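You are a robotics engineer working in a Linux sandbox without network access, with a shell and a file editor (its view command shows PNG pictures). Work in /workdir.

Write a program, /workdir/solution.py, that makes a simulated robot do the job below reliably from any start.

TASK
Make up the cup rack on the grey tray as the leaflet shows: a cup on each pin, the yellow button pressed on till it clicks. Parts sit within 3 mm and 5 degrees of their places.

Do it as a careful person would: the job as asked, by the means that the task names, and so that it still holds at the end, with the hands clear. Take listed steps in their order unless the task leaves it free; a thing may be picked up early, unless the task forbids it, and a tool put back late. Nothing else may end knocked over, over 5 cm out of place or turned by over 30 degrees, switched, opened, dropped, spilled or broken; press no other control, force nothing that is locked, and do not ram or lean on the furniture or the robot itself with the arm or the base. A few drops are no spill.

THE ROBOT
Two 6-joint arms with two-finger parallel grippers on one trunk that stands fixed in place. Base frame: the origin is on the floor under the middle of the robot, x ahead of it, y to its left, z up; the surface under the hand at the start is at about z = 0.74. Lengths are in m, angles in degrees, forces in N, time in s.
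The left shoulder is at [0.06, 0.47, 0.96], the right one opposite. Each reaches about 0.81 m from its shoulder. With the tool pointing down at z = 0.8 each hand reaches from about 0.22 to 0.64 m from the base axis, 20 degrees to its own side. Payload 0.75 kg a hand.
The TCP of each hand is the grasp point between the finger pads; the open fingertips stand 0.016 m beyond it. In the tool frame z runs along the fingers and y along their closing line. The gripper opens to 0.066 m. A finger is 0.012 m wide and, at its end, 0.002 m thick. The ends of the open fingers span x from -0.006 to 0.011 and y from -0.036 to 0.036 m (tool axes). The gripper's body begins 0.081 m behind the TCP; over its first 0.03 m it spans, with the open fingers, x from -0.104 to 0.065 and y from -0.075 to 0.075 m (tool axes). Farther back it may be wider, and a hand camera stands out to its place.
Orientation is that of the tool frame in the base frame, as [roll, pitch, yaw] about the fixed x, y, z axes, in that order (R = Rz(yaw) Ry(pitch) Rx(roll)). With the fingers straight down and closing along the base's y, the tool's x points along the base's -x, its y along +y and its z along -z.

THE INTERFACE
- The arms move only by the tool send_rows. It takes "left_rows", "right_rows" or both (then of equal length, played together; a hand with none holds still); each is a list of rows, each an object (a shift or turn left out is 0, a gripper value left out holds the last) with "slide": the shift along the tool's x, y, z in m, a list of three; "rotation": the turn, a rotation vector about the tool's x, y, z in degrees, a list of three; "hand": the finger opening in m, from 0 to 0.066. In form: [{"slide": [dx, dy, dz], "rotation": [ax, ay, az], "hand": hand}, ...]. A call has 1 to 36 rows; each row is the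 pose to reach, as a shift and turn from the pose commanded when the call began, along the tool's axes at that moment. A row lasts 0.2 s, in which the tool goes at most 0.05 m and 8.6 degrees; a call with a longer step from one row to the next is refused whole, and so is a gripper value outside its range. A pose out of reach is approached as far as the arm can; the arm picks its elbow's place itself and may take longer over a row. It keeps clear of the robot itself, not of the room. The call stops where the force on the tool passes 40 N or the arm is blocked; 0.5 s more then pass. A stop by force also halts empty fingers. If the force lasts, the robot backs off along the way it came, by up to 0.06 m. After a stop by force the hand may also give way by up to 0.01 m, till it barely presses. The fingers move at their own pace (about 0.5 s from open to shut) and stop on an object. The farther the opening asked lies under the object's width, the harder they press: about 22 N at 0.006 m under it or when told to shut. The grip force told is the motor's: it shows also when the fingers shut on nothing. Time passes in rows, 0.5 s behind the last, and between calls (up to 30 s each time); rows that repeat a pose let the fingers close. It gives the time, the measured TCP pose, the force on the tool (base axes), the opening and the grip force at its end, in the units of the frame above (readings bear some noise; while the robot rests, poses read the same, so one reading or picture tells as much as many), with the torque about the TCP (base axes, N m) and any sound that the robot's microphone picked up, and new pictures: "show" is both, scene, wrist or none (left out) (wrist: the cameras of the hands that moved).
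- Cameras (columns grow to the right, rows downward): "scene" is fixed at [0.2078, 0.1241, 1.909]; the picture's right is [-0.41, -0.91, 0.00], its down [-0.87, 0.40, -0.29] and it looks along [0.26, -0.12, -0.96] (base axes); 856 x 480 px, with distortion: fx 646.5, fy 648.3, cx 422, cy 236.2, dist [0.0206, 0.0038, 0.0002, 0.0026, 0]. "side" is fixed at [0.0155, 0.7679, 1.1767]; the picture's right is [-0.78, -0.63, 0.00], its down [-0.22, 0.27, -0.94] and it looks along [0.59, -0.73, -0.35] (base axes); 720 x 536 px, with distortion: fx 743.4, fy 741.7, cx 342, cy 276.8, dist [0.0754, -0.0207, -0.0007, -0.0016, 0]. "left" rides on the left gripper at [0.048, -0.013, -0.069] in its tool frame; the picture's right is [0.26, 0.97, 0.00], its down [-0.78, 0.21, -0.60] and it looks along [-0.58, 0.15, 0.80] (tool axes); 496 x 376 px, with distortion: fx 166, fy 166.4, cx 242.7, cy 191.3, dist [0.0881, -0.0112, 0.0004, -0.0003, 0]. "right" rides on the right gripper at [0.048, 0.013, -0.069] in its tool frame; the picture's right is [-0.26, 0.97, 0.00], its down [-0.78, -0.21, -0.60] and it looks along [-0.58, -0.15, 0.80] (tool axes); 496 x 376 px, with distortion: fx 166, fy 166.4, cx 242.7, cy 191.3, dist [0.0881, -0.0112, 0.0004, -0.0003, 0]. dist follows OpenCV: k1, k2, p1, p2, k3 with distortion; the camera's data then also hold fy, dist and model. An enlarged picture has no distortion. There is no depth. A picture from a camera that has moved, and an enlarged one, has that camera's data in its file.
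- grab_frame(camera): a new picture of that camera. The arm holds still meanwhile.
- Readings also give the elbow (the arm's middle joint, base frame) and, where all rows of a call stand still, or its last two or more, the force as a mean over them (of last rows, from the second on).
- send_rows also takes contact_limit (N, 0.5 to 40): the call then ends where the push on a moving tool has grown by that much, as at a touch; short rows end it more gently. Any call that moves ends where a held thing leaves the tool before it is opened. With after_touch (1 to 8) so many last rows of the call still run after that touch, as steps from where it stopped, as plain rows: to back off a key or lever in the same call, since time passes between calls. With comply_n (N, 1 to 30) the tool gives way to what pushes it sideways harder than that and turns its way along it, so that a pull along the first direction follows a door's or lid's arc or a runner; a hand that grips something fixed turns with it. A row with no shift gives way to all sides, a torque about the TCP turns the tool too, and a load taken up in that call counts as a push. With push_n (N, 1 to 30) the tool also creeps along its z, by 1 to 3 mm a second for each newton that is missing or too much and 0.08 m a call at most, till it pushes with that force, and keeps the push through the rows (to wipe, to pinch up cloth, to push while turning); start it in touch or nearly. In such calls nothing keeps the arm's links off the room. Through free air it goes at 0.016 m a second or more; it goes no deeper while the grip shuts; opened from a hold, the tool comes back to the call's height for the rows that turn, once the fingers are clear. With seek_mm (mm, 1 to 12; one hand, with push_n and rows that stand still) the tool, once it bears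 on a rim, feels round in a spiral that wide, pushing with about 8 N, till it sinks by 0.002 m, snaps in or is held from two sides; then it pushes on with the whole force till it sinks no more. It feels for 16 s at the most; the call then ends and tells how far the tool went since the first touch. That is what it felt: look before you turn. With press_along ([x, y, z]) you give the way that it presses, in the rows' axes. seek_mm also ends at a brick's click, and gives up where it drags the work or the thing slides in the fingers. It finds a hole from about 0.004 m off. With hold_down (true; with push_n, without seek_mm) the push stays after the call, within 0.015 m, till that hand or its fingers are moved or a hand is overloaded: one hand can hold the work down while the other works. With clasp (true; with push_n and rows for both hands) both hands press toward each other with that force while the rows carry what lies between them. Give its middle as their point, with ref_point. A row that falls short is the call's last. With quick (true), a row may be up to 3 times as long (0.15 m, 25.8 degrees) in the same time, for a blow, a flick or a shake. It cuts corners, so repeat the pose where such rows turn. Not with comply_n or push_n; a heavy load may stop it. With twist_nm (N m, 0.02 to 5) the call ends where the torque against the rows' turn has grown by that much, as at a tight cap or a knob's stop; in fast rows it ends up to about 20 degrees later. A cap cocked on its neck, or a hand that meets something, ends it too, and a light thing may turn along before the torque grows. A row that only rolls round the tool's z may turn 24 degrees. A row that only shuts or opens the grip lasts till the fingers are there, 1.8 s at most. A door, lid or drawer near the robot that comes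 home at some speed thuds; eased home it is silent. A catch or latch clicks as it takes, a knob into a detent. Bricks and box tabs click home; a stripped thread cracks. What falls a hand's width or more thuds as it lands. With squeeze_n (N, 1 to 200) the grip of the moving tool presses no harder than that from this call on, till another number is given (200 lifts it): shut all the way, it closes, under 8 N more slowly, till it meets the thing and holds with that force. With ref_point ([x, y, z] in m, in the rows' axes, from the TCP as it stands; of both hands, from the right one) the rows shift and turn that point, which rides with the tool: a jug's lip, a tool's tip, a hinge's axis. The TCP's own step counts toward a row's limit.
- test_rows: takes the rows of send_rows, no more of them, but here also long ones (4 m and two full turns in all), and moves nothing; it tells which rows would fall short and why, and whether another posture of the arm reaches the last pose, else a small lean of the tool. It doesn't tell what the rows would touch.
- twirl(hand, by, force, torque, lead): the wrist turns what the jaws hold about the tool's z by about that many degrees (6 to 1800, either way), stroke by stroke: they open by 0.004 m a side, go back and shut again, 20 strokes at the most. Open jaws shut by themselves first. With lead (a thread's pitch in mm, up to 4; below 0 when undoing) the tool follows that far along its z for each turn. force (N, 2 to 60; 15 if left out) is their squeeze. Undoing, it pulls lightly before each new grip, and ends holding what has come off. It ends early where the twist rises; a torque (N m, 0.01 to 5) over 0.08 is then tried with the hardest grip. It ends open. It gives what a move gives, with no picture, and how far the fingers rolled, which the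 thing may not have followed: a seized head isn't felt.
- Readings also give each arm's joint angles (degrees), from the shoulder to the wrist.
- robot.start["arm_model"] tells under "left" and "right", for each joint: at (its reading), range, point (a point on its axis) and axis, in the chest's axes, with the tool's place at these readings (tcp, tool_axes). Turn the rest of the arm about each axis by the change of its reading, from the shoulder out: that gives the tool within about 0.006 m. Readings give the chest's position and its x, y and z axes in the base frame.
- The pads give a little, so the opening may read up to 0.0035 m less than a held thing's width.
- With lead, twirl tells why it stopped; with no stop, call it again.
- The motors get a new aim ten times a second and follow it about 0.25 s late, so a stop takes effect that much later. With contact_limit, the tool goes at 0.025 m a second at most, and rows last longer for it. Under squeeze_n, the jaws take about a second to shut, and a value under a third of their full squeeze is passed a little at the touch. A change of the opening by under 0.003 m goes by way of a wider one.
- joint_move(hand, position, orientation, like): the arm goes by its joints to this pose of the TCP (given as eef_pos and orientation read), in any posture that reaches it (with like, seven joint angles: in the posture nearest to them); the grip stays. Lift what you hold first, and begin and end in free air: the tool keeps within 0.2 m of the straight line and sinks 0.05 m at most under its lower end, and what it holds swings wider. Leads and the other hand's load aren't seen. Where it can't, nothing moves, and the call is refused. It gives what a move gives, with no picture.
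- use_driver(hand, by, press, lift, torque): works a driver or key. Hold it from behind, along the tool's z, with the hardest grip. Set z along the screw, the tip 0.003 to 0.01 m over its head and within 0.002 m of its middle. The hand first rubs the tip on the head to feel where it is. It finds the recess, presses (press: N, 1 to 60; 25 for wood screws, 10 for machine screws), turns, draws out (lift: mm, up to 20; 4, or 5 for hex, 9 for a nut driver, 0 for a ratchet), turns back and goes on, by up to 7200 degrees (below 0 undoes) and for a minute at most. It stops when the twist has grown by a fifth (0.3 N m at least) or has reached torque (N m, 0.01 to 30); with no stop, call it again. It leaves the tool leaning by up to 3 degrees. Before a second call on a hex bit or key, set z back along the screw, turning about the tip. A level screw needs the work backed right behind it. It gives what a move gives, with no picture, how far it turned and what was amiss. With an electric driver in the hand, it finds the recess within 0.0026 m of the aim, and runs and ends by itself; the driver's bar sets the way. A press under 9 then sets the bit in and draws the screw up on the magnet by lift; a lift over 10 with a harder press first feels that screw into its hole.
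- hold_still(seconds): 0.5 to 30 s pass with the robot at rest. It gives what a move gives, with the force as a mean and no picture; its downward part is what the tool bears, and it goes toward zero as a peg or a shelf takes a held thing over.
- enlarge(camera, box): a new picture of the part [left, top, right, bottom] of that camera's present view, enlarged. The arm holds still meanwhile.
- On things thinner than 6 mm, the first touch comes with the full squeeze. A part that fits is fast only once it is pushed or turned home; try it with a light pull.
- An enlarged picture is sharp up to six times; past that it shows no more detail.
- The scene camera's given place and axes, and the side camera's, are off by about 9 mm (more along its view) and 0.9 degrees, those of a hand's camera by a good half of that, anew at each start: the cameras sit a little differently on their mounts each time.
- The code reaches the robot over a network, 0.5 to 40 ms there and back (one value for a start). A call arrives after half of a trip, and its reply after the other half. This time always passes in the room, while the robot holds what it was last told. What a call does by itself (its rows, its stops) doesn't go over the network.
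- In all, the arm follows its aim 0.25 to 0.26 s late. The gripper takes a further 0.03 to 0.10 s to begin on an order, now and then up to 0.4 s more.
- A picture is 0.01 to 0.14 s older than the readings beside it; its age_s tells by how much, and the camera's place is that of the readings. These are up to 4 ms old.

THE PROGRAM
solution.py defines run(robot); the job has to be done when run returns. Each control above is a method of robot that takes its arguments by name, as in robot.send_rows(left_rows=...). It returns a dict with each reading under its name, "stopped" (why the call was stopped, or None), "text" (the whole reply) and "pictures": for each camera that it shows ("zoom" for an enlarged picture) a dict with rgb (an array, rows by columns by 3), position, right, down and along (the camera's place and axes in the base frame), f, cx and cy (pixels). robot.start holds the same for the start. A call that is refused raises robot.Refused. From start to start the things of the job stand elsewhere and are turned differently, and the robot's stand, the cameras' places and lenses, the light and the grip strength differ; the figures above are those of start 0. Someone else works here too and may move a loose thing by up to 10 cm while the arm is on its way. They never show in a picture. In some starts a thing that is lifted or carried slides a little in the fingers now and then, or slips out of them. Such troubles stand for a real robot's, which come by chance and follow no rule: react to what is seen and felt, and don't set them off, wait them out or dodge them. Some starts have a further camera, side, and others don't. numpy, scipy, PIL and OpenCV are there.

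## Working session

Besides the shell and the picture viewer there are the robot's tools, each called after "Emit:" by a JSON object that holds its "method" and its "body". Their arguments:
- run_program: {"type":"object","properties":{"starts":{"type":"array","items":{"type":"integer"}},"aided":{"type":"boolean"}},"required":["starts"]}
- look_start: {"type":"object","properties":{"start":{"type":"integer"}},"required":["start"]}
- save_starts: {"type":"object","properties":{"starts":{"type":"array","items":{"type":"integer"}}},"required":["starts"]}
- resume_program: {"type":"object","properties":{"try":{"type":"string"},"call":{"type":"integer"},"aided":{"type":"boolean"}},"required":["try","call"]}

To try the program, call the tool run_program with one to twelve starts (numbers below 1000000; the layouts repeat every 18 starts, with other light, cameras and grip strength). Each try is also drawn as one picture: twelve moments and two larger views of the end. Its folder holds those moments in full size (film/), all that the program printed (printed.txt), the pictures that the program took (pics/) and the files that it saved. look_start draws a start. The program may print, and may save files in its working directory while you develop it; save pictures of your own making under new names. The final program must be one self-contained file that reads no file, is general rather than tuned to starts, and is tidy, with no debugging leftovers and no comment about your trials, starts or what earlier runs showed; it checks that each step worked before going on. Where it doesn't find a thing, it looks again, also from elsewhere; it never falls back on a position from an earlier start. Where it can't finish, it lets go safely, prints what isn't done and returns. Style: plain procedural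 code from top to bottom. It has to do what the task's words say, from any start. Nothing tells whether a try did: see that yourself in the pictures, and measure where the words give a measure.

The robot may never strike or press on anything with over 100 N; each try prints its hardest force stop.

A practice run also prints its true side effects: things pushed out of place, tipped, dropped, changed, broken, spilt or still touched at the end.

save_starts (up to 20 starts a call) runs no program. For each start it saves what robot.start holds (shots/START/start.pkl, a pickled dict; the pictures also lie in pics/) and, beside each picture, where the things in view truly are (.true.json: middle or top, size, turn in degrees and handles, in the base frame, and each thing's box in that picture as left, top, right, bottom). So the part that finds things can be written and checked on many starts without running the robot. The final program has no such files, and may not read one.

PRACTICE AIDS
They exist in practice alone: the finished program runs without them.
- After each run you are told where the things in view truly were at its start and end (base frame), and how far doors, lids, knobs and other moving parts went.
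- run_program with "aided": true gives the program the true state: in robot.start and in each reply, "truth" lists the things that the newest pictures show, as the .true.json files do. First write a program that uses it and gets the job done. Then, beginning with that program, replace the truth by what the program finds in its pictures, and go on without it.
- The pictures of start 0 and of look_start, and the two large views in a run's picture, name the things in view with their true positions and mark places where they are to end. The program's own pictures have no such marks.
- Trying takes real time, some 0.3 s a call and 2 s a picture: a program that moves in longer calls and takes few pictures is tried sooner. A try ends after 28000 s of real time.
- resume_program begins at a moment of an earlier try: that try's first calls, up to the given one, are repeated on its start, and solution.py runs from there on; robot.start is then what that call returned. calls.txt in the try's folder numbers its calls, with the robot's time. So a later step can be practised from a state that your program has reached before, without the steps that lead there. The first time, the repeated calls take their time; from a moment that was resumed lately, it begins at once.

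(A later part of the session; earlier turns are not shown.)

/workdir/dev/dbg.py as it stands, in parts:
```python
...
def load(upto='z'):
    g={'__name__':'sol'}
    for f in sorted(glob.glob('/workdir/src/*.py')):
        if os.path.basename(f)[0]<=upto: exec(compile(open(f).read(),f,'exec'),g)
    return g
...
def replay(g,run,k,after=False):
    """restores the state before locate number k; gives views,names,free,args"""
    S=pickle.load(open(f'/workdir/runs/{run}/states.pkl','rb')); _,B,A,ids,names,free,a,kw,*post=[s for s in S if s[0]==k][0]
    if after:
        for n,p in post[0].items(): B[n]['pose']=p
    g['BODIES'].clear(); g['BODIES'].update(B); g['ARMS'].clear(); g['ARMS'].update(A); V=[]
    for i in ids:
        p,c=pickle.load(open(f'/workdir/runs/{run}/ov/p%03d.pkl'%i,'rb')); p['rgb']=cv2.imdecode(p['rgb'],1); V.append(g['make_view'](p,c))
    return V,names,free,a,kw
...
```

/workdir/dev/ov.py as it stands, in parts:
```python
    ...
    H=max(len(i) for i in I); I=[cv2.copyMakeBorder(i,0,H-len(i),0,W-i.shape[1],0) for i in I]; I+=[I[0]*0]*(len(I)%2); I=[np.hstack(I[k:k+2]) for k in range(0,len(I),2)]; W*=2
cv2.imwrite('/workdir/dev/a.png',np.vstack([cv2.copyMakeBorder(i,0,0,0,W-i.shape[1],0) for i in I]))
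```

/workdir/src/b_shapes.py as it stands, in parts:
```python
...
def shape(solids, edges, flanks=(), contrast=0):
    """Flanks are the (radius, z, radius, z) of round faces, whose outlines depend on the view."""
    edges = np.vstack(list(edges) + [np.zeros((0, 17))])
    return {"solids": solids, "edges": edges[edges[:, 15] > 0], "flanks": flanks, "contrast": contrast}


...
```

```bash
cd /workdir && grep -n "== survey" runs/017_start32/trace.txt | cut -c1-420; grep -n "^\[12[4-9] \|^\[13[0-9] " runs/017_start32/trace.txt | cut -c1-260 | head -150
```

```text
17:[1 c5 24s] == survey pin 1:185/0.76 pin 2:187/0.74 pin 3:191/0.79 pin 4:191/0.77 pin 5:195/0.75 LOST []
36:[6 c14 57s] == survey tray:241/0.88 leaflet:161/0.93 bar:182/0.88 block:104/0.88 button:21/0.70 cup 1:46/0.94 cup 2:48/0.89 cup 3:45/0.86 cup 4:42/0.80 cup 5:41/0.66 pin 1:185/0.77 pin 2:185/0.75 pin 3:191/0.80 pin 4:191/0.77 pin 5:195/0.75 LOST []
69:[10 c32 106s] == survey tray:241/0.89 leaflet:161/0.93 bar:189/0.80 block:104/0.88 button:21/0.70 cup 1:46/0.94 cup 2:48/0.89 cup 3:45/0.86 cup 4:42/0.80 cup 5:41/0.66 pin 1:185/0.77 pin 2:185/0.75 pin 3:191/0.80 pin 4:192/0.77 pin 5:195/0.75 LOST []
122:[21 c60 181s] == survey tray:242/0.86 leaflet:161/0.92 block:104/0.88 button:21/0.70 cup 1:46/0.94 cup 2:48/0.89 cup 3:45/0.86 cup 4:42/0.80 cup 5:41/0.65 pin 1:186/0.76 pin 2:187/0.75 pin 3:192/0.80 pin 4:192/0.80 pin 5:196/0.75 bar:462/0.76 LOST []
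169:[32 c91 253s] == survey tray:242/0.86 leaflet:161/0.92 block:104/0.88 button:22/0.77 cup 1:46/0.94 cup 2:48/0.89 cup 3:45/0.86 cup 4:42/0.80 cup 5:41/0.66 pin 1:185/0.77 pin 2:186/0.77 pin 3:190/0.81 pin 4:191/0.79 pin 5:194/0.76 bar:459/0.75 LOST []
229:[43 c127 330s] == survey tray:236/0.87 leaflet:161/0.92 block:104/0.88 cup 1:46/0.94 cup 2:48/0.89 cup 3:45/0.86 cup 4:42/0.80 cup 5:41/0.66 pin 1:185/0.78 pin 2:185/0.76 pin 3:190/0.80 pin 4:191/0.78 pin 5:194/0.76 bar:460/0.75 button:51/0.60 LOST []
285:[54 c162 394s] == survey tray:228/0.85 leaflet:161/0.92 block:103/0.89 cup 1:46/0.94 cup 2:48/0.89 cup 3:45/0.86 cup 4:42/0.80 cup 5:41/0.66 pin 1:185/0.78 pin 2:186/0.79 pin 4:191/0.78 pin 5:194/0.78 bar:425/0.75 button:51/0.61 pin 3:137/0.74 LOST []
339:[65 c196 456s] == survey tray:231/0.86 leaflet:161/0.93 block:103/0.89 cup 1:46/0.94 cup 2:48/0.89 cup 3:45/0.86 cup 4:42/0.79 cup 5:41/0.66 pin 1:185/0.77 pin 2:186/0.79 pin 4:191/0.78 pin 5:195/0.78 bar:429/0.72 button:51/0.60 pin 3:126/0.75 LOST []
393:[76 c230 511s] == survey tray:223/0.84 leaflet:161/0.93 block:109/0.90 cup 1:46/0.94 cup 2:48/0.89 cup 3:45/0.86 cup 4:42/0.79 cup 5:41/0.67 pin 1:185/0.75 pin 2:186/0.76 pin 4:191/0.77 bar:395/0.73 button:51/0.60 pin 3:126/0.77 pin 5:137/0.76 LOST []
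441:[87 c261 564s] == survey tray:231/0.85 leaflet:161/0.93 block:109/0.90 cup 1:46/0.94 cup 2:48/0.89 cup 3:45/0.86 cup 4:42/0.80 cup 5:41/0.67 pin 1:185/0.74 pin 2:186/0.76 pin 4:191/0.77 bar:400/0.71 button:51/0.60 pin 3:126/0.76 pin 5:127/0.78 LOST []
521:[102 c310 653s] == survey tray:231/0.86 leaflet:161/0.93 block:115/0.91 cup 1:46/0.94 cup 2:48/0.89 cup 3:45/0.85 cup 4:42/0.79 cup 5:41/0.67 pin 1:185/0.74 pin 2:186/0.77 bar:367/0.68 button:51/0.59 pin 3:125/0.76 pin 4:129/0.75 pin 5:126/0.79 LOST []
601:[117 c359 737s] == survey tray:223/0.84 leaflet:161/0.93 block:115/0.91 cup 1:46/0.94 cup 2:48/0.89 cup 3:45/0.85 cup 4:42/0.79 cup 5:41/0.67 pin 1:185/0.78 bar:333/0.70 button:51/0.60 pin 2:136/0.76 pin 3:125/0.76 pin 4:129/0.77 pin 5:128/0.78 LOST []
649:[129 c390 832s] == survey tray:221/0.86 leaflet:161/0.93 block:115/0.91 cup 1:46/0.94 cup 2:48/0.89 cup 3:45/0.85 cup 4:42/0.81 cup 5:41/0.67 bar:298/0.71 button:50/0.61 pin 1:132/0.31!! pin 2:137/0.35!! pin 3:123/0.67 pin 4:129/0.34!! pin 5:127/0.51 pin 1:129/0.32!! pin 1:137/0.31!! pin 1:132/0.31!! pin 2:129/0.32!! pin 2:137/0.31!! pin 2:132/0.31!! pin 4:129/0.32!! pin 4:137/0.31!! pin 4:132/0.31!! LOST ['pin 1
752:[137 c421 1006s] == survey tray:232/0.66 leaflet:161/0.93 block:115/0.91 cup 1:46/0.94 cup 2:48/0.88 cup 3:45/0.86 cup 4:42/0.82 cup 5:41/0.66 pin 1:185/0.09!! pin 1:187/0.03!! pin 1:191/0.02!! pin 1:191/0.04!! pin 1:195/0.03!! pin 2:185/0.09!! pin 2:187/0.03!! pin 2:191/0.02!! pin 2:191/0.04!! pin 2:195/0.03!! pin 4:185/0.09!! pin 4:187/0.03!! pin 4:191/0.02!! pin 4:191/0.04!! pin 4:195/0.03!! bar:380/0.52 butto
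905:[144 c452 1116s] == survey tray:243/0.76 leaflet:161/0.93 block:115/0.91 cup 1:46/0.94 cup 2:48/0.87 cup 3:45/0.85 cup 4:42/0.82 cup 5:41/0.67 pin 1:185/0.08!! pin 1:187/0.03!! pin 1:191/0.02!! pin 1:191/0.04!! pin 1:195/0.03!! pin 2:185/0.08!! pin 2:187/0.03!! pin 2:191/0.02!! pin 2:191/0.04!! pin 2:195/0.03!! pin 3:185/0.08!! pin 3:187/0.03!! pin 3:191/0.02!! pin 3:191/0.04!! pin 3:195/0.03!! pin 4:185/0.08!! p
1007:[151 c483 1208s] == survey tray:237/0.80 leaflet:161/0.93 block:115/0.91 cup 1:46/0.93 cup 2:48/0.88 cup 3:45/0.85 cup 4:42/0.80 cup 5:41/0.66 pin 4:185/0.03!! pin 4:187/0.02!! pin 4:191/0.02!! pin 4:191/0.04!! pin 4:195/0.03!! pin 5:185/0.03!! pin 5:187/0.02!! pin 5:191/0.02!! pin 5:191/0.04!! pin 5:195/0.03!! bar:374/0.63 pin 1:128/0.79 pin 2:126/0.77 pin 3:131/0.75 button:52/0.56!! pin 4:132/0.14!! pin 4:136/
1092:[158 c514 1313s] == survey tray:229/0.82 leaflet:161/0.93 block:115/0.91 cup 1:46/0.94 cup 2:48/0.88 cup 3:45/0.85 cup 4:42/0.80 cup 5:41/0.66 pin 5:185/0.03!! pin 5:187/0.03!! pin 5:191/0.03!! pin 5:191/0.04!! pin 5:195/0.03!! bar:339/0.67 pin 1:129/0.80 pin 2:125/0.78 pin 3:131/0.74 pin 4:136/0.74 button:52/0.57!! pin 5:132/0.15!! LOST ['button', 'pin 5']
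1177:[165 c545 1405s] == survey tray:228/0.82 leaflet:161/0.93 block:115/0.91 cup 1:46/0.94 cup 2:48/0.88 cup 3:45/0.85 cup 4:42/0.81 cup 5:41/0.66 pin 5:185/0.03!! pin 5:186/0.02!! pin 5:191/0.03!! pin 5:191/0.04!! pin 5:195/0.04!! bar:339/0.68 pin 1:128/0.80 pin 2:126/0.78 pin 3:131/0.75 pin 4:137/0.74 button:52/0.57!! pin 5:132/0.15!! LOST ['button', 'pin 5']
1262:[172 c576 1474s] == survey tray:228/0.82 leaflet:161/0.93 block:115/0.91 cup 1:46/0.94 cup 2:48/0.88 cup 3:45/0.84 cup 4:42/0.79 cup 5:41/0.66 pin 5:185/0.03!! pin 5:186/0.02!! pin 5:191/0.02!! pin 5:191/0.04!! pin 5:195/0.03!! bar:339/0.67 pin 1:128/0.81 pin 2:126/0.78 pin 3:131/0.75 pin 4:137/0.74 button:52/0.57!! pin 5:132/0.15!! LOST ['button', 'pin 5']
1347:[179 c607 1534s] == survey tray:228/0.82 leaflet:161/0.93 block:115/0.91 cup 1:46/0.94 cup 2:48/0.88 cup 3:45/0.84 cup 4:42/0.80 cup 5:41/0.66 pin 5:185/0.03!! pin 5:186/0.02!! pin 5:191/0.02!! pin 5:191/0.04!! pin 5:195/0.02!! bar:339/0.67 pin 1:128/0.81 pin 2:126/0.78 pin 3:131/0.75 pin 4:137/0.74 button:52/0.57!! pin 5:132/0.17!! LOST ['button', 'pin 5']
628:[124 c376 769s]   locate right 0.73 step [-0.2 -0.1 -0.2 -0.   0.2  0. ] sd [0.8 0.9 0.5 0.1 0.1 0.2] tray:257/0.9 bar:258/0.8 button:32/0.7 pin 2:93/0.7 pin 3:12/0.4 cup 3:57/0.5 pin 4:151/0.7 cup 4:76/0.6 pin 5:34/0.6
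629:[124 c377 771s]     send_rows r {'n': 2} t530 [486.9  37.1 890.9] F [15.6, 18.6, -2.1] w15.4 24.3   
630:[124 c377 771s]       err [-0.6  0.1 -0.1] dq [ 0.5  0.3 -0.6  0.2  1.2 -1.8] q [ 48.  54.  40.   7.  61. -16.] way [-1 -1  1  1 -1 -1]
631:[124 c378 774s]     send_rows r {'n': 6} t532 [487.1  36.6 877.3] F [3.0, 4.0, 0.2] w15.4 24.3   
632:[124 c378 774s]       err [-0.   0.3  1.3] dq [ 0.1 -5.7  9.4  0.9 -7.  -1.1] q [ 48.  54.  43.   7.  58. -16.] way [-1  1  1  1 -1 -1]
633:[124 c379 776s]     send_rows r {'n': 3} t533 [487.4  36.4 871.1] F [1.5, 1.7, 0.1] w15.4 24.2   
634:[124 c379 776s]       err [0.6 0.3 4.1] dq [-0.1 -9.1 11.4  0.4 -7.7 -0.8] q [ 48.  54.  44.   7.  57. -16.] way [-1  1  1  1 -1 -1]
635:[125 c381 779s]   locate pin 1 0.76 step [ 0.2  0.  -0.   0.  -0.1  0. ] sd [0.2 0.1 0.2 0.1 0.2 1.5] pin 1:373/0.8
636:[126 c381 779s]   locate right 0.77 step [-0.1  0.6 -0.   0.1 -0.2 -0.1] sd [0.8 0.9 0.5 0.1 0.1 0.2] tray:301/0.9 bar:255/0.9 button:31/0.8 pin 2:101/0.7 pin 3:6/0.9 cup 3:59/0.4 pin 4:108/0.7 cup 4:81/0.6 pin 5:18/0.8
637:[126 c381 779s] << off_seat pin 1 1.6 [ 0.4  1.   1.1  0.4 -0.8]
638:[126 c381 779s] << lower (True, array([ 0.4,  1. ,  1.1,  0.4, -0.8]))
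639:[126 c382 782s]     send_rows r {'n': 2} t535 [487.6  35.9 871.3] F [1.5, 0.3, -0.2] w33.2 0.1   
640:[126 c383 788s]     send_rows r {'n': 11} t537 [467.    1.8 947.5] F [11.4, 12.9, -0.2] w33.2 0.1   
641:[126 c383 788s]       err [-2.1 -1.   4.7] dq [  0.4 -10.1  10.4   1.7  -4.1  -1.5] q [ 47.  39.  56.   7.  58. -17.] way [-1 -1  1  1  1 -1]
642:[127 c385 791s]   locate right 0.56 step [ 0.6 -0.5  0.3 -0.2  0.3  0.2] sd [0.6 0.8 0.4 0.1 0.1 0.1] tray:389/0.8 bar:293/0.7 button:68/0.6 pin 1:387/0.3 cup 1:24/0.5 pin 2:281/0.5 cup 3:38/0.5 pin 4:221/0.4 cup 4:59/0.7 pin 5:123/0.6 cup 5:53/0.8
643:[128 c385 794s]   locate right 0.56 step [ 0.7 -1.   0.4 -0.3  0.3  0.3] sd [0.7 0.9 0.5 0.1 0.1 0.2] tray:389/0.8 bar:295/0.7 button:68/0.6 pin 1:387/0.3 cup 1:24/0.5 pin 2:282/0.5 cup 3:37/0.5 pin 4:221/0.4 cup 4:59/0.7 pin 5:123/0.6 cup 5:53/0.7
644:[128 c385 794s] << try_plan (True, 'pin 1')
645:[128 c386 823s]     send_rows r {'n': 36} t549 [ 152.4 -756.4 1060.2] F [2.2, -7.0, 3.0] w33.2 0.1   
646:[128 c387 825s]     send_rows r {'n': 3} t550 [ 152.3 -756.3 1060.1] F [1.9, -6.2, 2.3] w33.2 0.1   
647:[128 c387 825s]       err [-2.7  4.5 -8.8] dq [-6.4 -4.7 20.4  6.5 -8.2 -6.2] q [-73. -17. 108.   1.  80.   2.] way [-1 -1  1 -1  1  1]
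648:[128 c387 825s] << travel (True, 'right')
649:[129 c390 832s] == survey tray:221/0.86 leaflet:161/0.93 block:115/0.91 cup 1:46/0.94 cup 2:48/0.89 cup 3:45/0.85 cup 4:42/0.81 cup 5:41/0.67 bar:298/0.71 button:50/0.61 pin 1:132/0.31!! pin 2:137/0.35!! pin 3:123/0.67 pin 4:129/0.34!! pin 5:127/0.51 pin 1
650:[129 c391 835s] << find ('pin 1', 'lost')
651:[129 c391 835s] << find ('pin 2', 'lost')
652:[129 c391 835s] << find ('pin 4', 'lost')
653:[129 c392 837s] << find ('pin 1', 'lost')
654:[129 c392 837s] << find ('pin 2', 'lost')
655:[129 c392 837s] << find ('pin 4', 'lost')
656:[129 c393 839s] << find ('pin 1', 'lost')
657:[129 c393 840s] << find ('pin 2', 'lost')
658:[129 c393 840s] << find ('pin 4', 'lost')
659:[129 c394 842s] << find ('pin 1', 'lost')
660:[129 c394 842s] << find ('pin 2', 'lost')
661:[129 c394 842s] << find ('pin 4', 'lost')
662:[129 c395 844s] << find ('pin 1', 'lost')
663:[129 c395 845s] << find ('pin 2', 'lost')
664:[129 c395 845s] << find ('pin 4', 'lost')
665:[129 c396 847s] << find ('pin 1', 'lost')
666:[129 c396 848s] << find ('pin 2', 'lost')
667:[129 c396 848s] << find ('pin 4', 'lost')
668:[129 c397 851s] << find ('pin 1', 'lost')
669:[129 c397 851s] << find ('pin 2', 'lost')
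670:[129 c397 851s] << find ('pin 4', 'lost')
671:[129 c398 854s] << find ('pin 1', 'lost')
672:[129 c398 854s] << find ('pin 2', 'lost')
673:[129 c398 854s] << find ('pin 4', 'lost')
674:[129 c399 857s] << find ('pin 1', 'lost')
675:[129 c399 857s] << find ('pin 2', 'lost')
676:[129 c399 857s] << find ('pin 4', 'lost')
677:[129 c400 861s] << find ('pin 1', 'lost')
678:[129 c400 861s] << find ('pin 2', 'lost')
679:[129 c400 861s] << find ('pin 4', 'lost')
680:[129 c401 877s]     send_rows l {'n': 26} t561 [ 333.3  213.1 1005.3] F [-3.6, 5.4, -1.9] w65.9 0.0   
681:[129 c401 877s]       err [ 1.8 -1.7  6.2] dq [-3.  -4.3 -5.6  6.1 -0.8 -2.1] q [-45.  -2. 103.   3.  70.   1.] way [-1  1 -1  1 -1  1]
682:[129 c401 877s] << travel (True, 'left')
683:[130 c402 879s]   locate left 0.69 step [-1.5 -0.4 -0.7  0.  -0.1  0. ] sd [1.  0.9 1.  0.2 0.2 0.1] tray:161/0.6 bar:117/0.7 block:20/0.8 button:21/0.8 cup 1:38/0.8 pin 3:70/0.4 cup 3:28/0.9 cup 4:72/0.9 pin 5:64/0.4 cup 5:47/0.9
684:[130 c402 879s] << find ('pin 1', 'lost')
685:[130 c402 879s] << find ('pin 2', 'lost')
686:[130 c402 879s] << find ('pin 4', 'lost')
687:[130 c402 879s] << look_with_hand (True, 'left', -45)
688:[130 c403 899s]     send_rows l {'n': 26} t567 [ 148.2  761.7 1062.4] F [2.2, 2.6, -0.3] w65.9 0.0   
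689:[130 c403 899s]       err [ 1.1 -2.4 -6.7] dq [ 2.4  4.7  7.1 -9.   1.2 -1.3] q [ 72. -14. 105.   1.  83.  -1.] way [ 1 -1  1 -1  1 -1]
690:[130 c403 899s] << travel (True, 'left')
691:[130 c404 913s]     send_rows r {'n': 26} t573 [ 333.1 -196.5 1008. ] F [-4.7, -5.4, -2.4] w65.9 0.0   
692:[130 c404 913s]       err [2.3 2.1 9.6] dq [ 2.8 -6.3 -9.4 -6.2  1.9 -4.6] q [ 46.  -1. 102.  -1.  69.   1.] way [ 1  1 -1 -1 -1 -1]
693:[130 c404 913s] << travel (True, 'right')
694:[131 c405 915s]   locate right 0.64 step [ 0.1 -0.5  0.5 -0.1 -0.   0.1] sd [1.3 1.3 1.3 0.2 0.2 0.2] tray:74/0.4 bar:63/0.7 block:118/0.8 cup 1:22/0.6
695:[131 c405 915s] << find ('pin 1', 'lost')
696:[131 c405 915s] << find ('pin 2', 'lost')
697:[131 c405 915s] << find ('pin 4', 'lost')
698:[131 c405 915s] << look_with_hand (True, 'right', -45)
699:[131 c406 931s]     send_rows r {'n': 26} t580 [ 155.8 -757.1 1062.5] F [1.9, -6.7, 2.9] w65.9 0.2   
700:[131 c406 931s]       err [ 0.2  3.9 -7. ] dq [-3.3  0.  12.3  9.2 -1.8  2.6] q [-72. -16. 107.   1.  81.   3.] way [-1 -1  1  1  1  1]
701:[131 c406 931s] << travel (True, 'right')
702:[131 c407 946s]     send_rows l {'n': 20} t584 [ 436.6  446.7 1003.7] F [-7.4, 1.7, -2.2] w65.9 0.2   
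703:[131 c407 946s]       err [1.4 1.  4.1] dq [ 1.7 -2.4 -4.4 -0.2  1.5  2.9] q [ -5.  -1. 102.   2.  70.   1.] way [-1  1 -1  1  1 -1]
704:[131 c407 946s] << travel (True, 'left')
705:[132 c408 948s]   locate left 0.52 step [ 0.4 -1.2 -2.3  0.5  0.2 -0. ] sd [1.1 1.1 1.1 0.2 0.2 0.2] tray:125/0.6 bar:91/0.4 button:45/0.7 cup 1:32/0.7 cup 2:49/0.9 pin 3:118/0.3 cup 3:14/0.4 pin 5:82/0.4
706:[133 c408 949s]   locate left 0.62 step [  3.6 -10.7  -7.7  -1.2  -0.1  -0.5] sd [1.4 1.8 1.5 0.4 0.3 0.2] tray:124/0.7 bar:90/0.6 button:45/0.8 cup 1:33/0.5 cup 2:48/0.9 pin 3:117/0.5 cup 3:14/0.1 pin 5:83/0.6
707:[133 c408 949s] << find ('pin 1', 'lost')
708:[133 c408 949s] << find ('pin 2', 'lost')
709:[133 c408 949s] << find ('pin 4', 'lost')
710:[133 c408 949s] << look_with_hand (True, 'left', -5)
711:[133 c409 963s]     send_rows l {'n': 21} t591 [ 151.7  775.7 1060.5] F [-2.2, -3.8, -5.1] w65.9 0.0   
712:[133 c409 963s]       err [-4.5 -2.2 -1.5] dq [ 6.3 -7.2 10.2 -0.1 -4.3  5.6] q [ 73. -13. 104.   1.  81.   1.] way [ 1 -1 -1  1  1 -1]
713:[133 c409 963s] << travel (True, 'left')
714:[133 c410 967s]     send_rows r {'n': 20} t595 [ 441.1 -429.7  999.7] F [-7.3, -1.3, -3.4] w65.9 0.0   
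715:[133 c410 967s]       err [ 0.8  1.5 -0.1] dq [ 1.3 -0.6  1.5  1.6 -5.   1.7] q [  6.  -1. 103.  -0.  68.   3.] way [ 1  1 -1 -1  1  1]
716:[133 c410 967s] << travel (True, 'right')
717:[134 c411 968s]   locate right 0.68 step [ 0.2  0.2  0.6  0.2  0.  -0. ] sd [1.5 1.4 1.4 0.3 0.3 0.3] tray:21/0.1 block:163/0.9
718:[134 c411 969s] << find ('pin 1', 'lost')
719:[134 c411 969s] << find ('pin 2', 'lost')
720:[134 c411 969s] << find ('pin 4', 'lost')
721:[134 c411 969s] << look_with_hand (True, 'right', -5)
722:[134 c412 973s]     send_rows r {'n': 22} t601 [ 153.5 -761.1 1063.3] F [-0.1, -0.7, -4.4] w65.9 0.0   
723:[134 c412 973s]       err [-1.5  0.4 -6.3] dq [-1.1  3.9  7.6 -1.9 -3.1  2.5] q [-72. -16. 107.   0.  81.   3.] way [-1 -1 -1 -1  1  1]
724:[134 c412 973s] << travel (True, 'right')
725:[134 c413 979s]     send_rows l {'n': 28} t607 [200.4 135.1 997.6] F [-1.6, 7.5, -2.3] w65.9 0.0   
726:[134 c413 979s]       err [-0.3 -3.8  5. ] dq [-10.3   0.3  -9.3  15.5   2.6 -13.1] q [-68.  -3. 106.   2.  69.   3.] way [-1  1 -1  1  1 -1]
727:[134 c413 979s] << travel (True, 'left')
728:[135 c414 981s]   locate left 0.62 step [ 5.6  6.5  2.4  1.1  0.3 -0.1] sd [1.6 1.4 1.5 0.3 0.2 0.2] tray:188/0.5 bar:138/0.8 block:52/0.8 button:32/0.3 pin 3:70/0.4 cup 4:39/1.0 pin 5:103/0.5 cup 5:83/0.9
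729:[135 c414 981s] << find ('pin 1', 'lost')
730:[135 c414 981s] << find ('pin 2', 'lost')
731:[135 c414 981s] << find ('pin 4', 'lost')
732:[135 c414 981s] << look_with_hand (True, 'left', -70)
733:[135 c415 986s]     send_rows l {'n': 30} t615 [ 150.   779.3 1061.3] F [-0.9, -5.0, -4.0] w65.9 0.0   
734:[135 c415 986s]       err [-0.7 -2.4 -2.6] dq [  7.4  -2.1   6.6 -12.5  -0.3   6.2] q [ 73. -12. 103.   1.  82.   1.] way [ 1 -1 -1 -1  1 -1]
735:[135 c415 986s] << travel (True, 'left')
736:[135 c416 993s]     send_rows r {'n': 30} t622 [ 194.5 -108.3 1005.7] F [-2.8, -7.6, -3.1] w65.9 0.0   
737:[135 c416 993s]       err [1.3 3.1 8.1] dq [  6.7  -4.2  -9.2 -14.2   1.2   7.1] q [ 70.  -1. 102.  -2.  69.   2.] way [ 1  1 -1 -1  1  1]
738:[135 c416 993s] << travel (True, 'right')
739:[136 c417 995s]   locate right 0.62 step [-0.3 -0.8  0.1 -0.2  0.   0.1] sd [1.4 1.3 1.3 0.2 0.2 0.2] tray:113/0.5 bar:54/0.8 block:110/0.8 button:11/0.5 cup 1:21/0.5 cup 2:20/0.3 pin 3:42/0.6 cup 3:22/0.6 cup 4:25/0.7 pin 5:45/0.5 cup 5:32/0.7
740:[136 c417 995s] << find ('pin 1', 'lost')
741:[136 c417 995s] << find ('pin 2', 'lost')
742:[136 c417 995s] << find ('pin 4', 'lost')
743:[136 c417 995s] << look_with_hand (True, 'right', -70)
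744:[136 c417 995s] >> try_plan cost=inf
745:[136 c417 995s] << try_plan (False, None)
746:[136 c418 1000s]     send_rows r {'n': 32} t630 [ 154.6 -758.1 1065.1] F [0.0, -2.9, -1.5] w65.9 0.0   
747:[136 c418 1000s]       err [-0.9  3.1 -3.9] dq [-8.1 -0.6  7.1 12.7  2.1 -7.7] q [-73. -16. 107.   1.  81.   2.] way [-1 -1 -1  1  1  1]
748:[136 c418 1000s] << travel (True, 'right')
749:[136 c419 1002s] << find ('pin 1', 'lost')
750:[136 c419 1002s] << find ('pin 2', 'lost')
751:[136 c419 1002s] << find ('pin 4', 'lost')
752:[137 c421 1006s] == survey tray:232/0.66 leaflet:161/0.93 block:115/0.91 cup 1:46/0.94 cup 2:48/0.88 cup 3:45/0.86 cup 4:42/0.82 cup 5:41/0.66 pin 1:185/0.09!! pin 1:187/0.03!! pin 1:191/0.02!! pin 1:191/0.04!! pin 1:195/0.03!! pin 2:185/0.09!! pin 2:187/0
753:[137 c422 1008s] << find ('button', 'lost')
754:[137 c422 1008s] << find ('pin 1', 'lost')
755:[137 c422 1008s] << find ('pin 2', 'lost')
756:[137 c422 1008s] << find ('pin 3', 'lost')
757:[137 c422 1008s] << find ('pin 4', 'lost')
758:[137 c422 1008s] << find ('pin 5', 'lost')
759:[137 c423 1010s] << find ('button', 'lost')
760:[137 c423 1010s] << find ('pin 1', 'lost')
761:[137 c423 1010s] << find ('pin 2', 'lost')
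762:[137 c423 1010s] << find ('pin 3', 'lost')
763:[137 c423 1010s] << find ('pin 4', 'lost')
764:[137 c423 1010s] << find ('pin 5', 'lost')
765:[137 c424 1012s] << find ('button', 'lost')
766:[137 c424 1012s] << find ('pin 1', 'lost')
767:[137 c424 1012s] << find ('pin 2', 'lost')
768:[137 c424 1012s] << find ('pin 3', 'lost')
769:[137 c424 1012s] << find ('pin 4', 'lost')
770:[137 c424 1012s] << find ('pin 5', 'lost')
771:[137 c425 1014s] << find ('button', 'lost')
772:[137 c425 1014s] << find ('pin 1', 'lost')
773:[137 c425 1014s] << find ('pin 2', 'lost')
774:[137 c425 1014s] << find ('pin 3', 'lost')
775:[137 c425 1014s] << find ('pin 4', 'lost')
776:[137 c425 1014s] << find ('pin 5', 'lost')
777:[137 c426 1016s] << find ('button', 'lost')
```

```bash
cd /workdir/dev && cat > pv.py <<'EOF'
# usage: pv.py run id [id...] -> raw pictures (ov/pNNN) ; id may be Lk for those of locate k
import pickle,sys,cv2,numpy as np
run=sys.argv[1]; S=None; ids=[]
for a in sys.argv[2:]:
    if a[0]=='L':
        S=S or pickle.load(open(f'/workdir/runs/{run}/states.pkl','rb')); k,*off=a[1:].split('+'); v=[s for s in S if s[0]==int(k)][0][3]
        ids+=[v[0]+int(off[0])] if off else v
    else: ids.append(int(a))
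I=[]
for i in ids:
    p,c=pickle.load(open(f'/workdir/runs/{run}/ov/p%03d.pkl'%i,'rb')); im=cv2.imdecode(p['rgb'],1)[:,:,::-1].copy(); s=min(800/im.shape[1],520/im.shape[0]); im=cv2.resize(im,None,fx=s,fy=s,interpolation=cv2.INTER_CUBIC)
    im=np.clip(im*(160/max(np.percentile(im,85),30)),0,255).astype('u1')
    im=cv2.copyMakeBorder(im,0,520-len(im),0,800-im.shape[1],0); cv2.putText(im,str(i),(5,25),0,.9,(0,0,255),2); I.append(im)
I+=[I[0]*0]*(len(I)%2); cv2.imwrite('/workdir/dev/a.png',np.vstack([np.hstack(I[k:k+2]) for k in range(0,len(I),2)])); print(ids)
EOF
python3 pv.py 017_start32 L126 L127 L129+0 L129+2
```

```text
[170, 171, 172, 173, 174, 176]
```

View /workdir/dev/a.png

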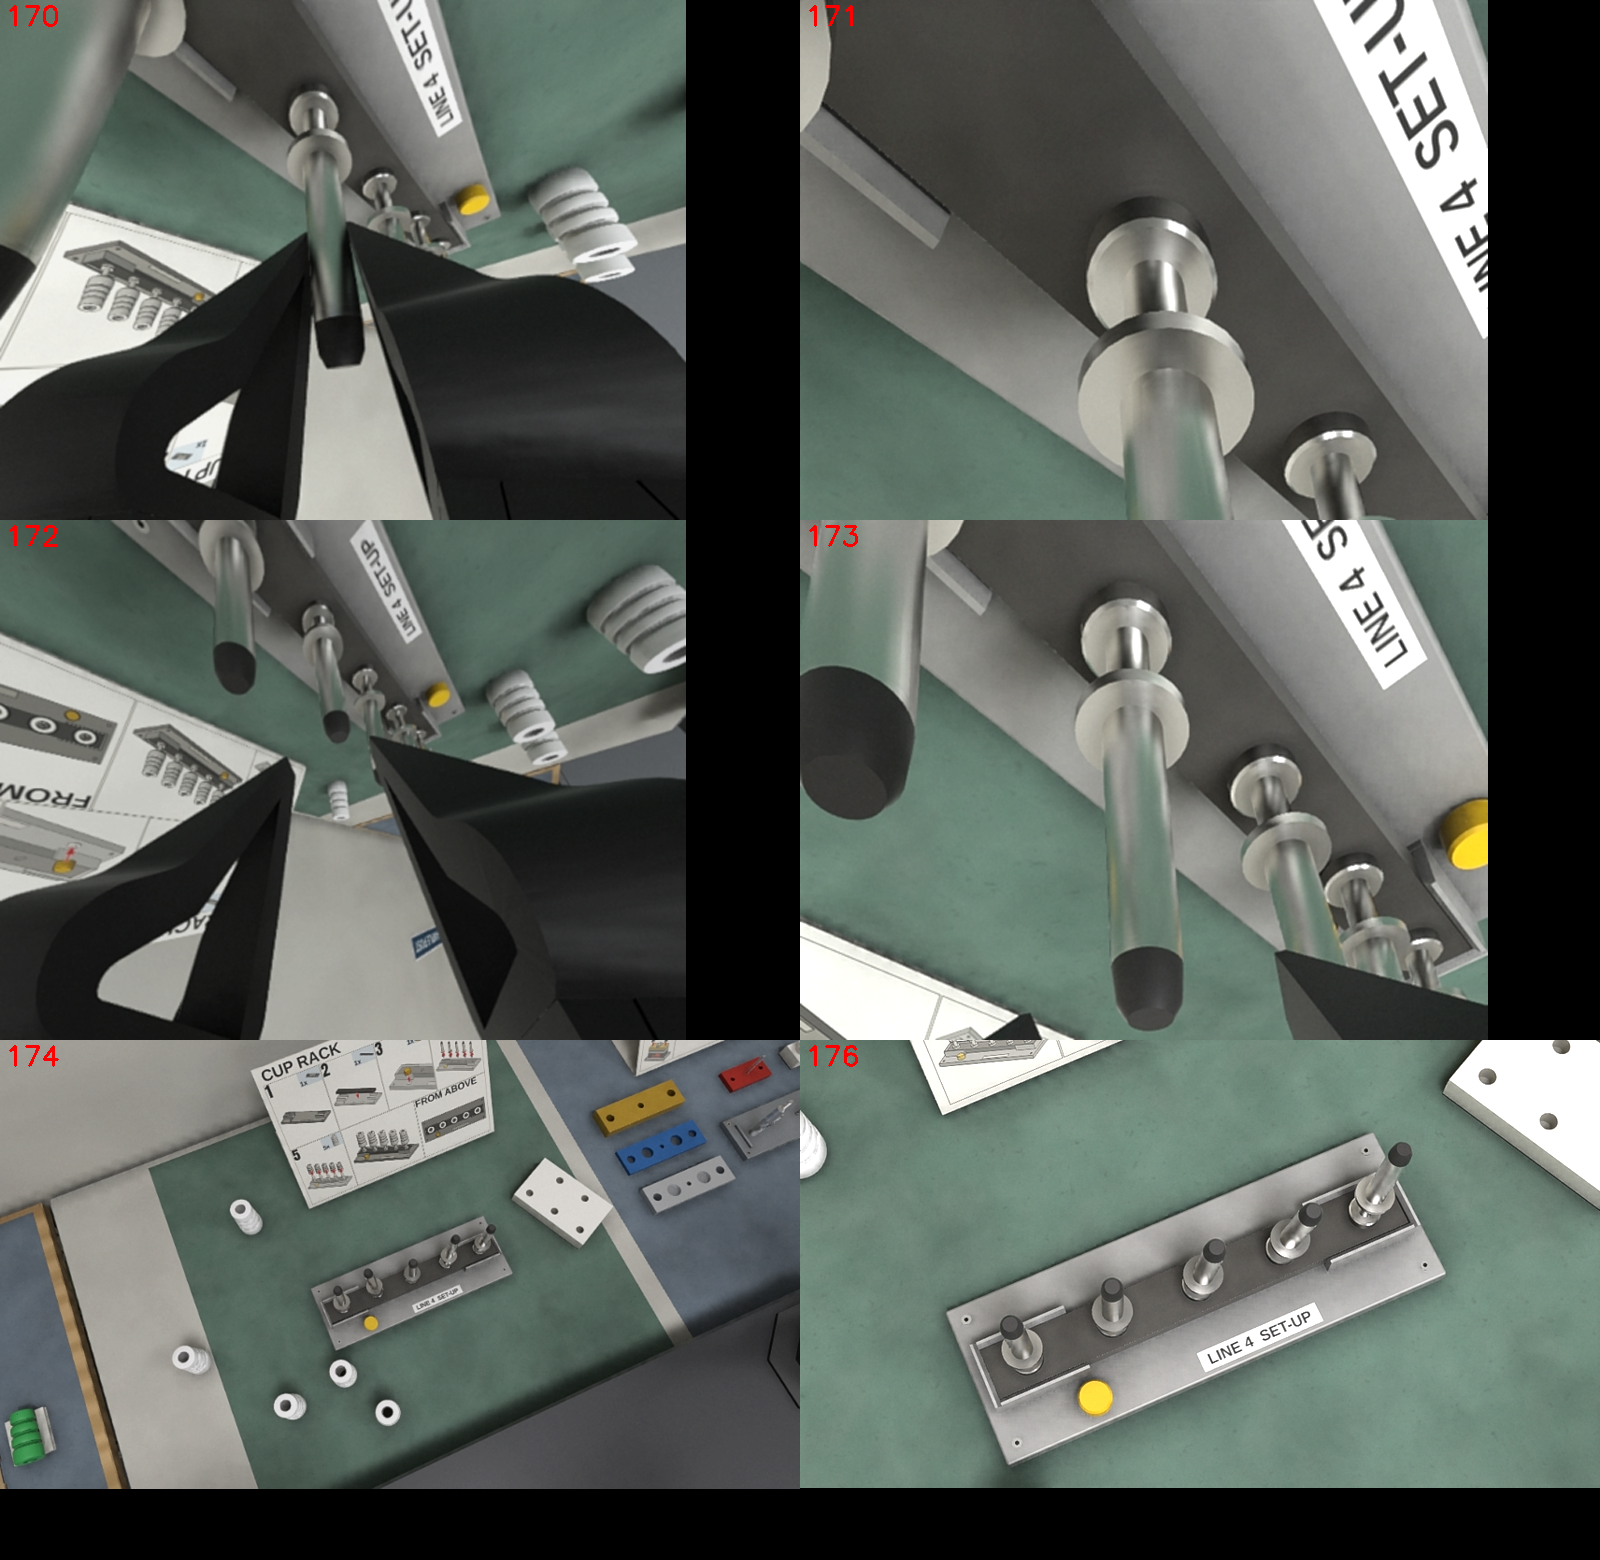

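```bash
cd /workdir/dev && python3 pv.py 017_start32 177 178 L130 L132 L135 L136 L137+0 L137+2
```

```text
[177, 178, 187, 189, 191, 192, 193, 195]
```

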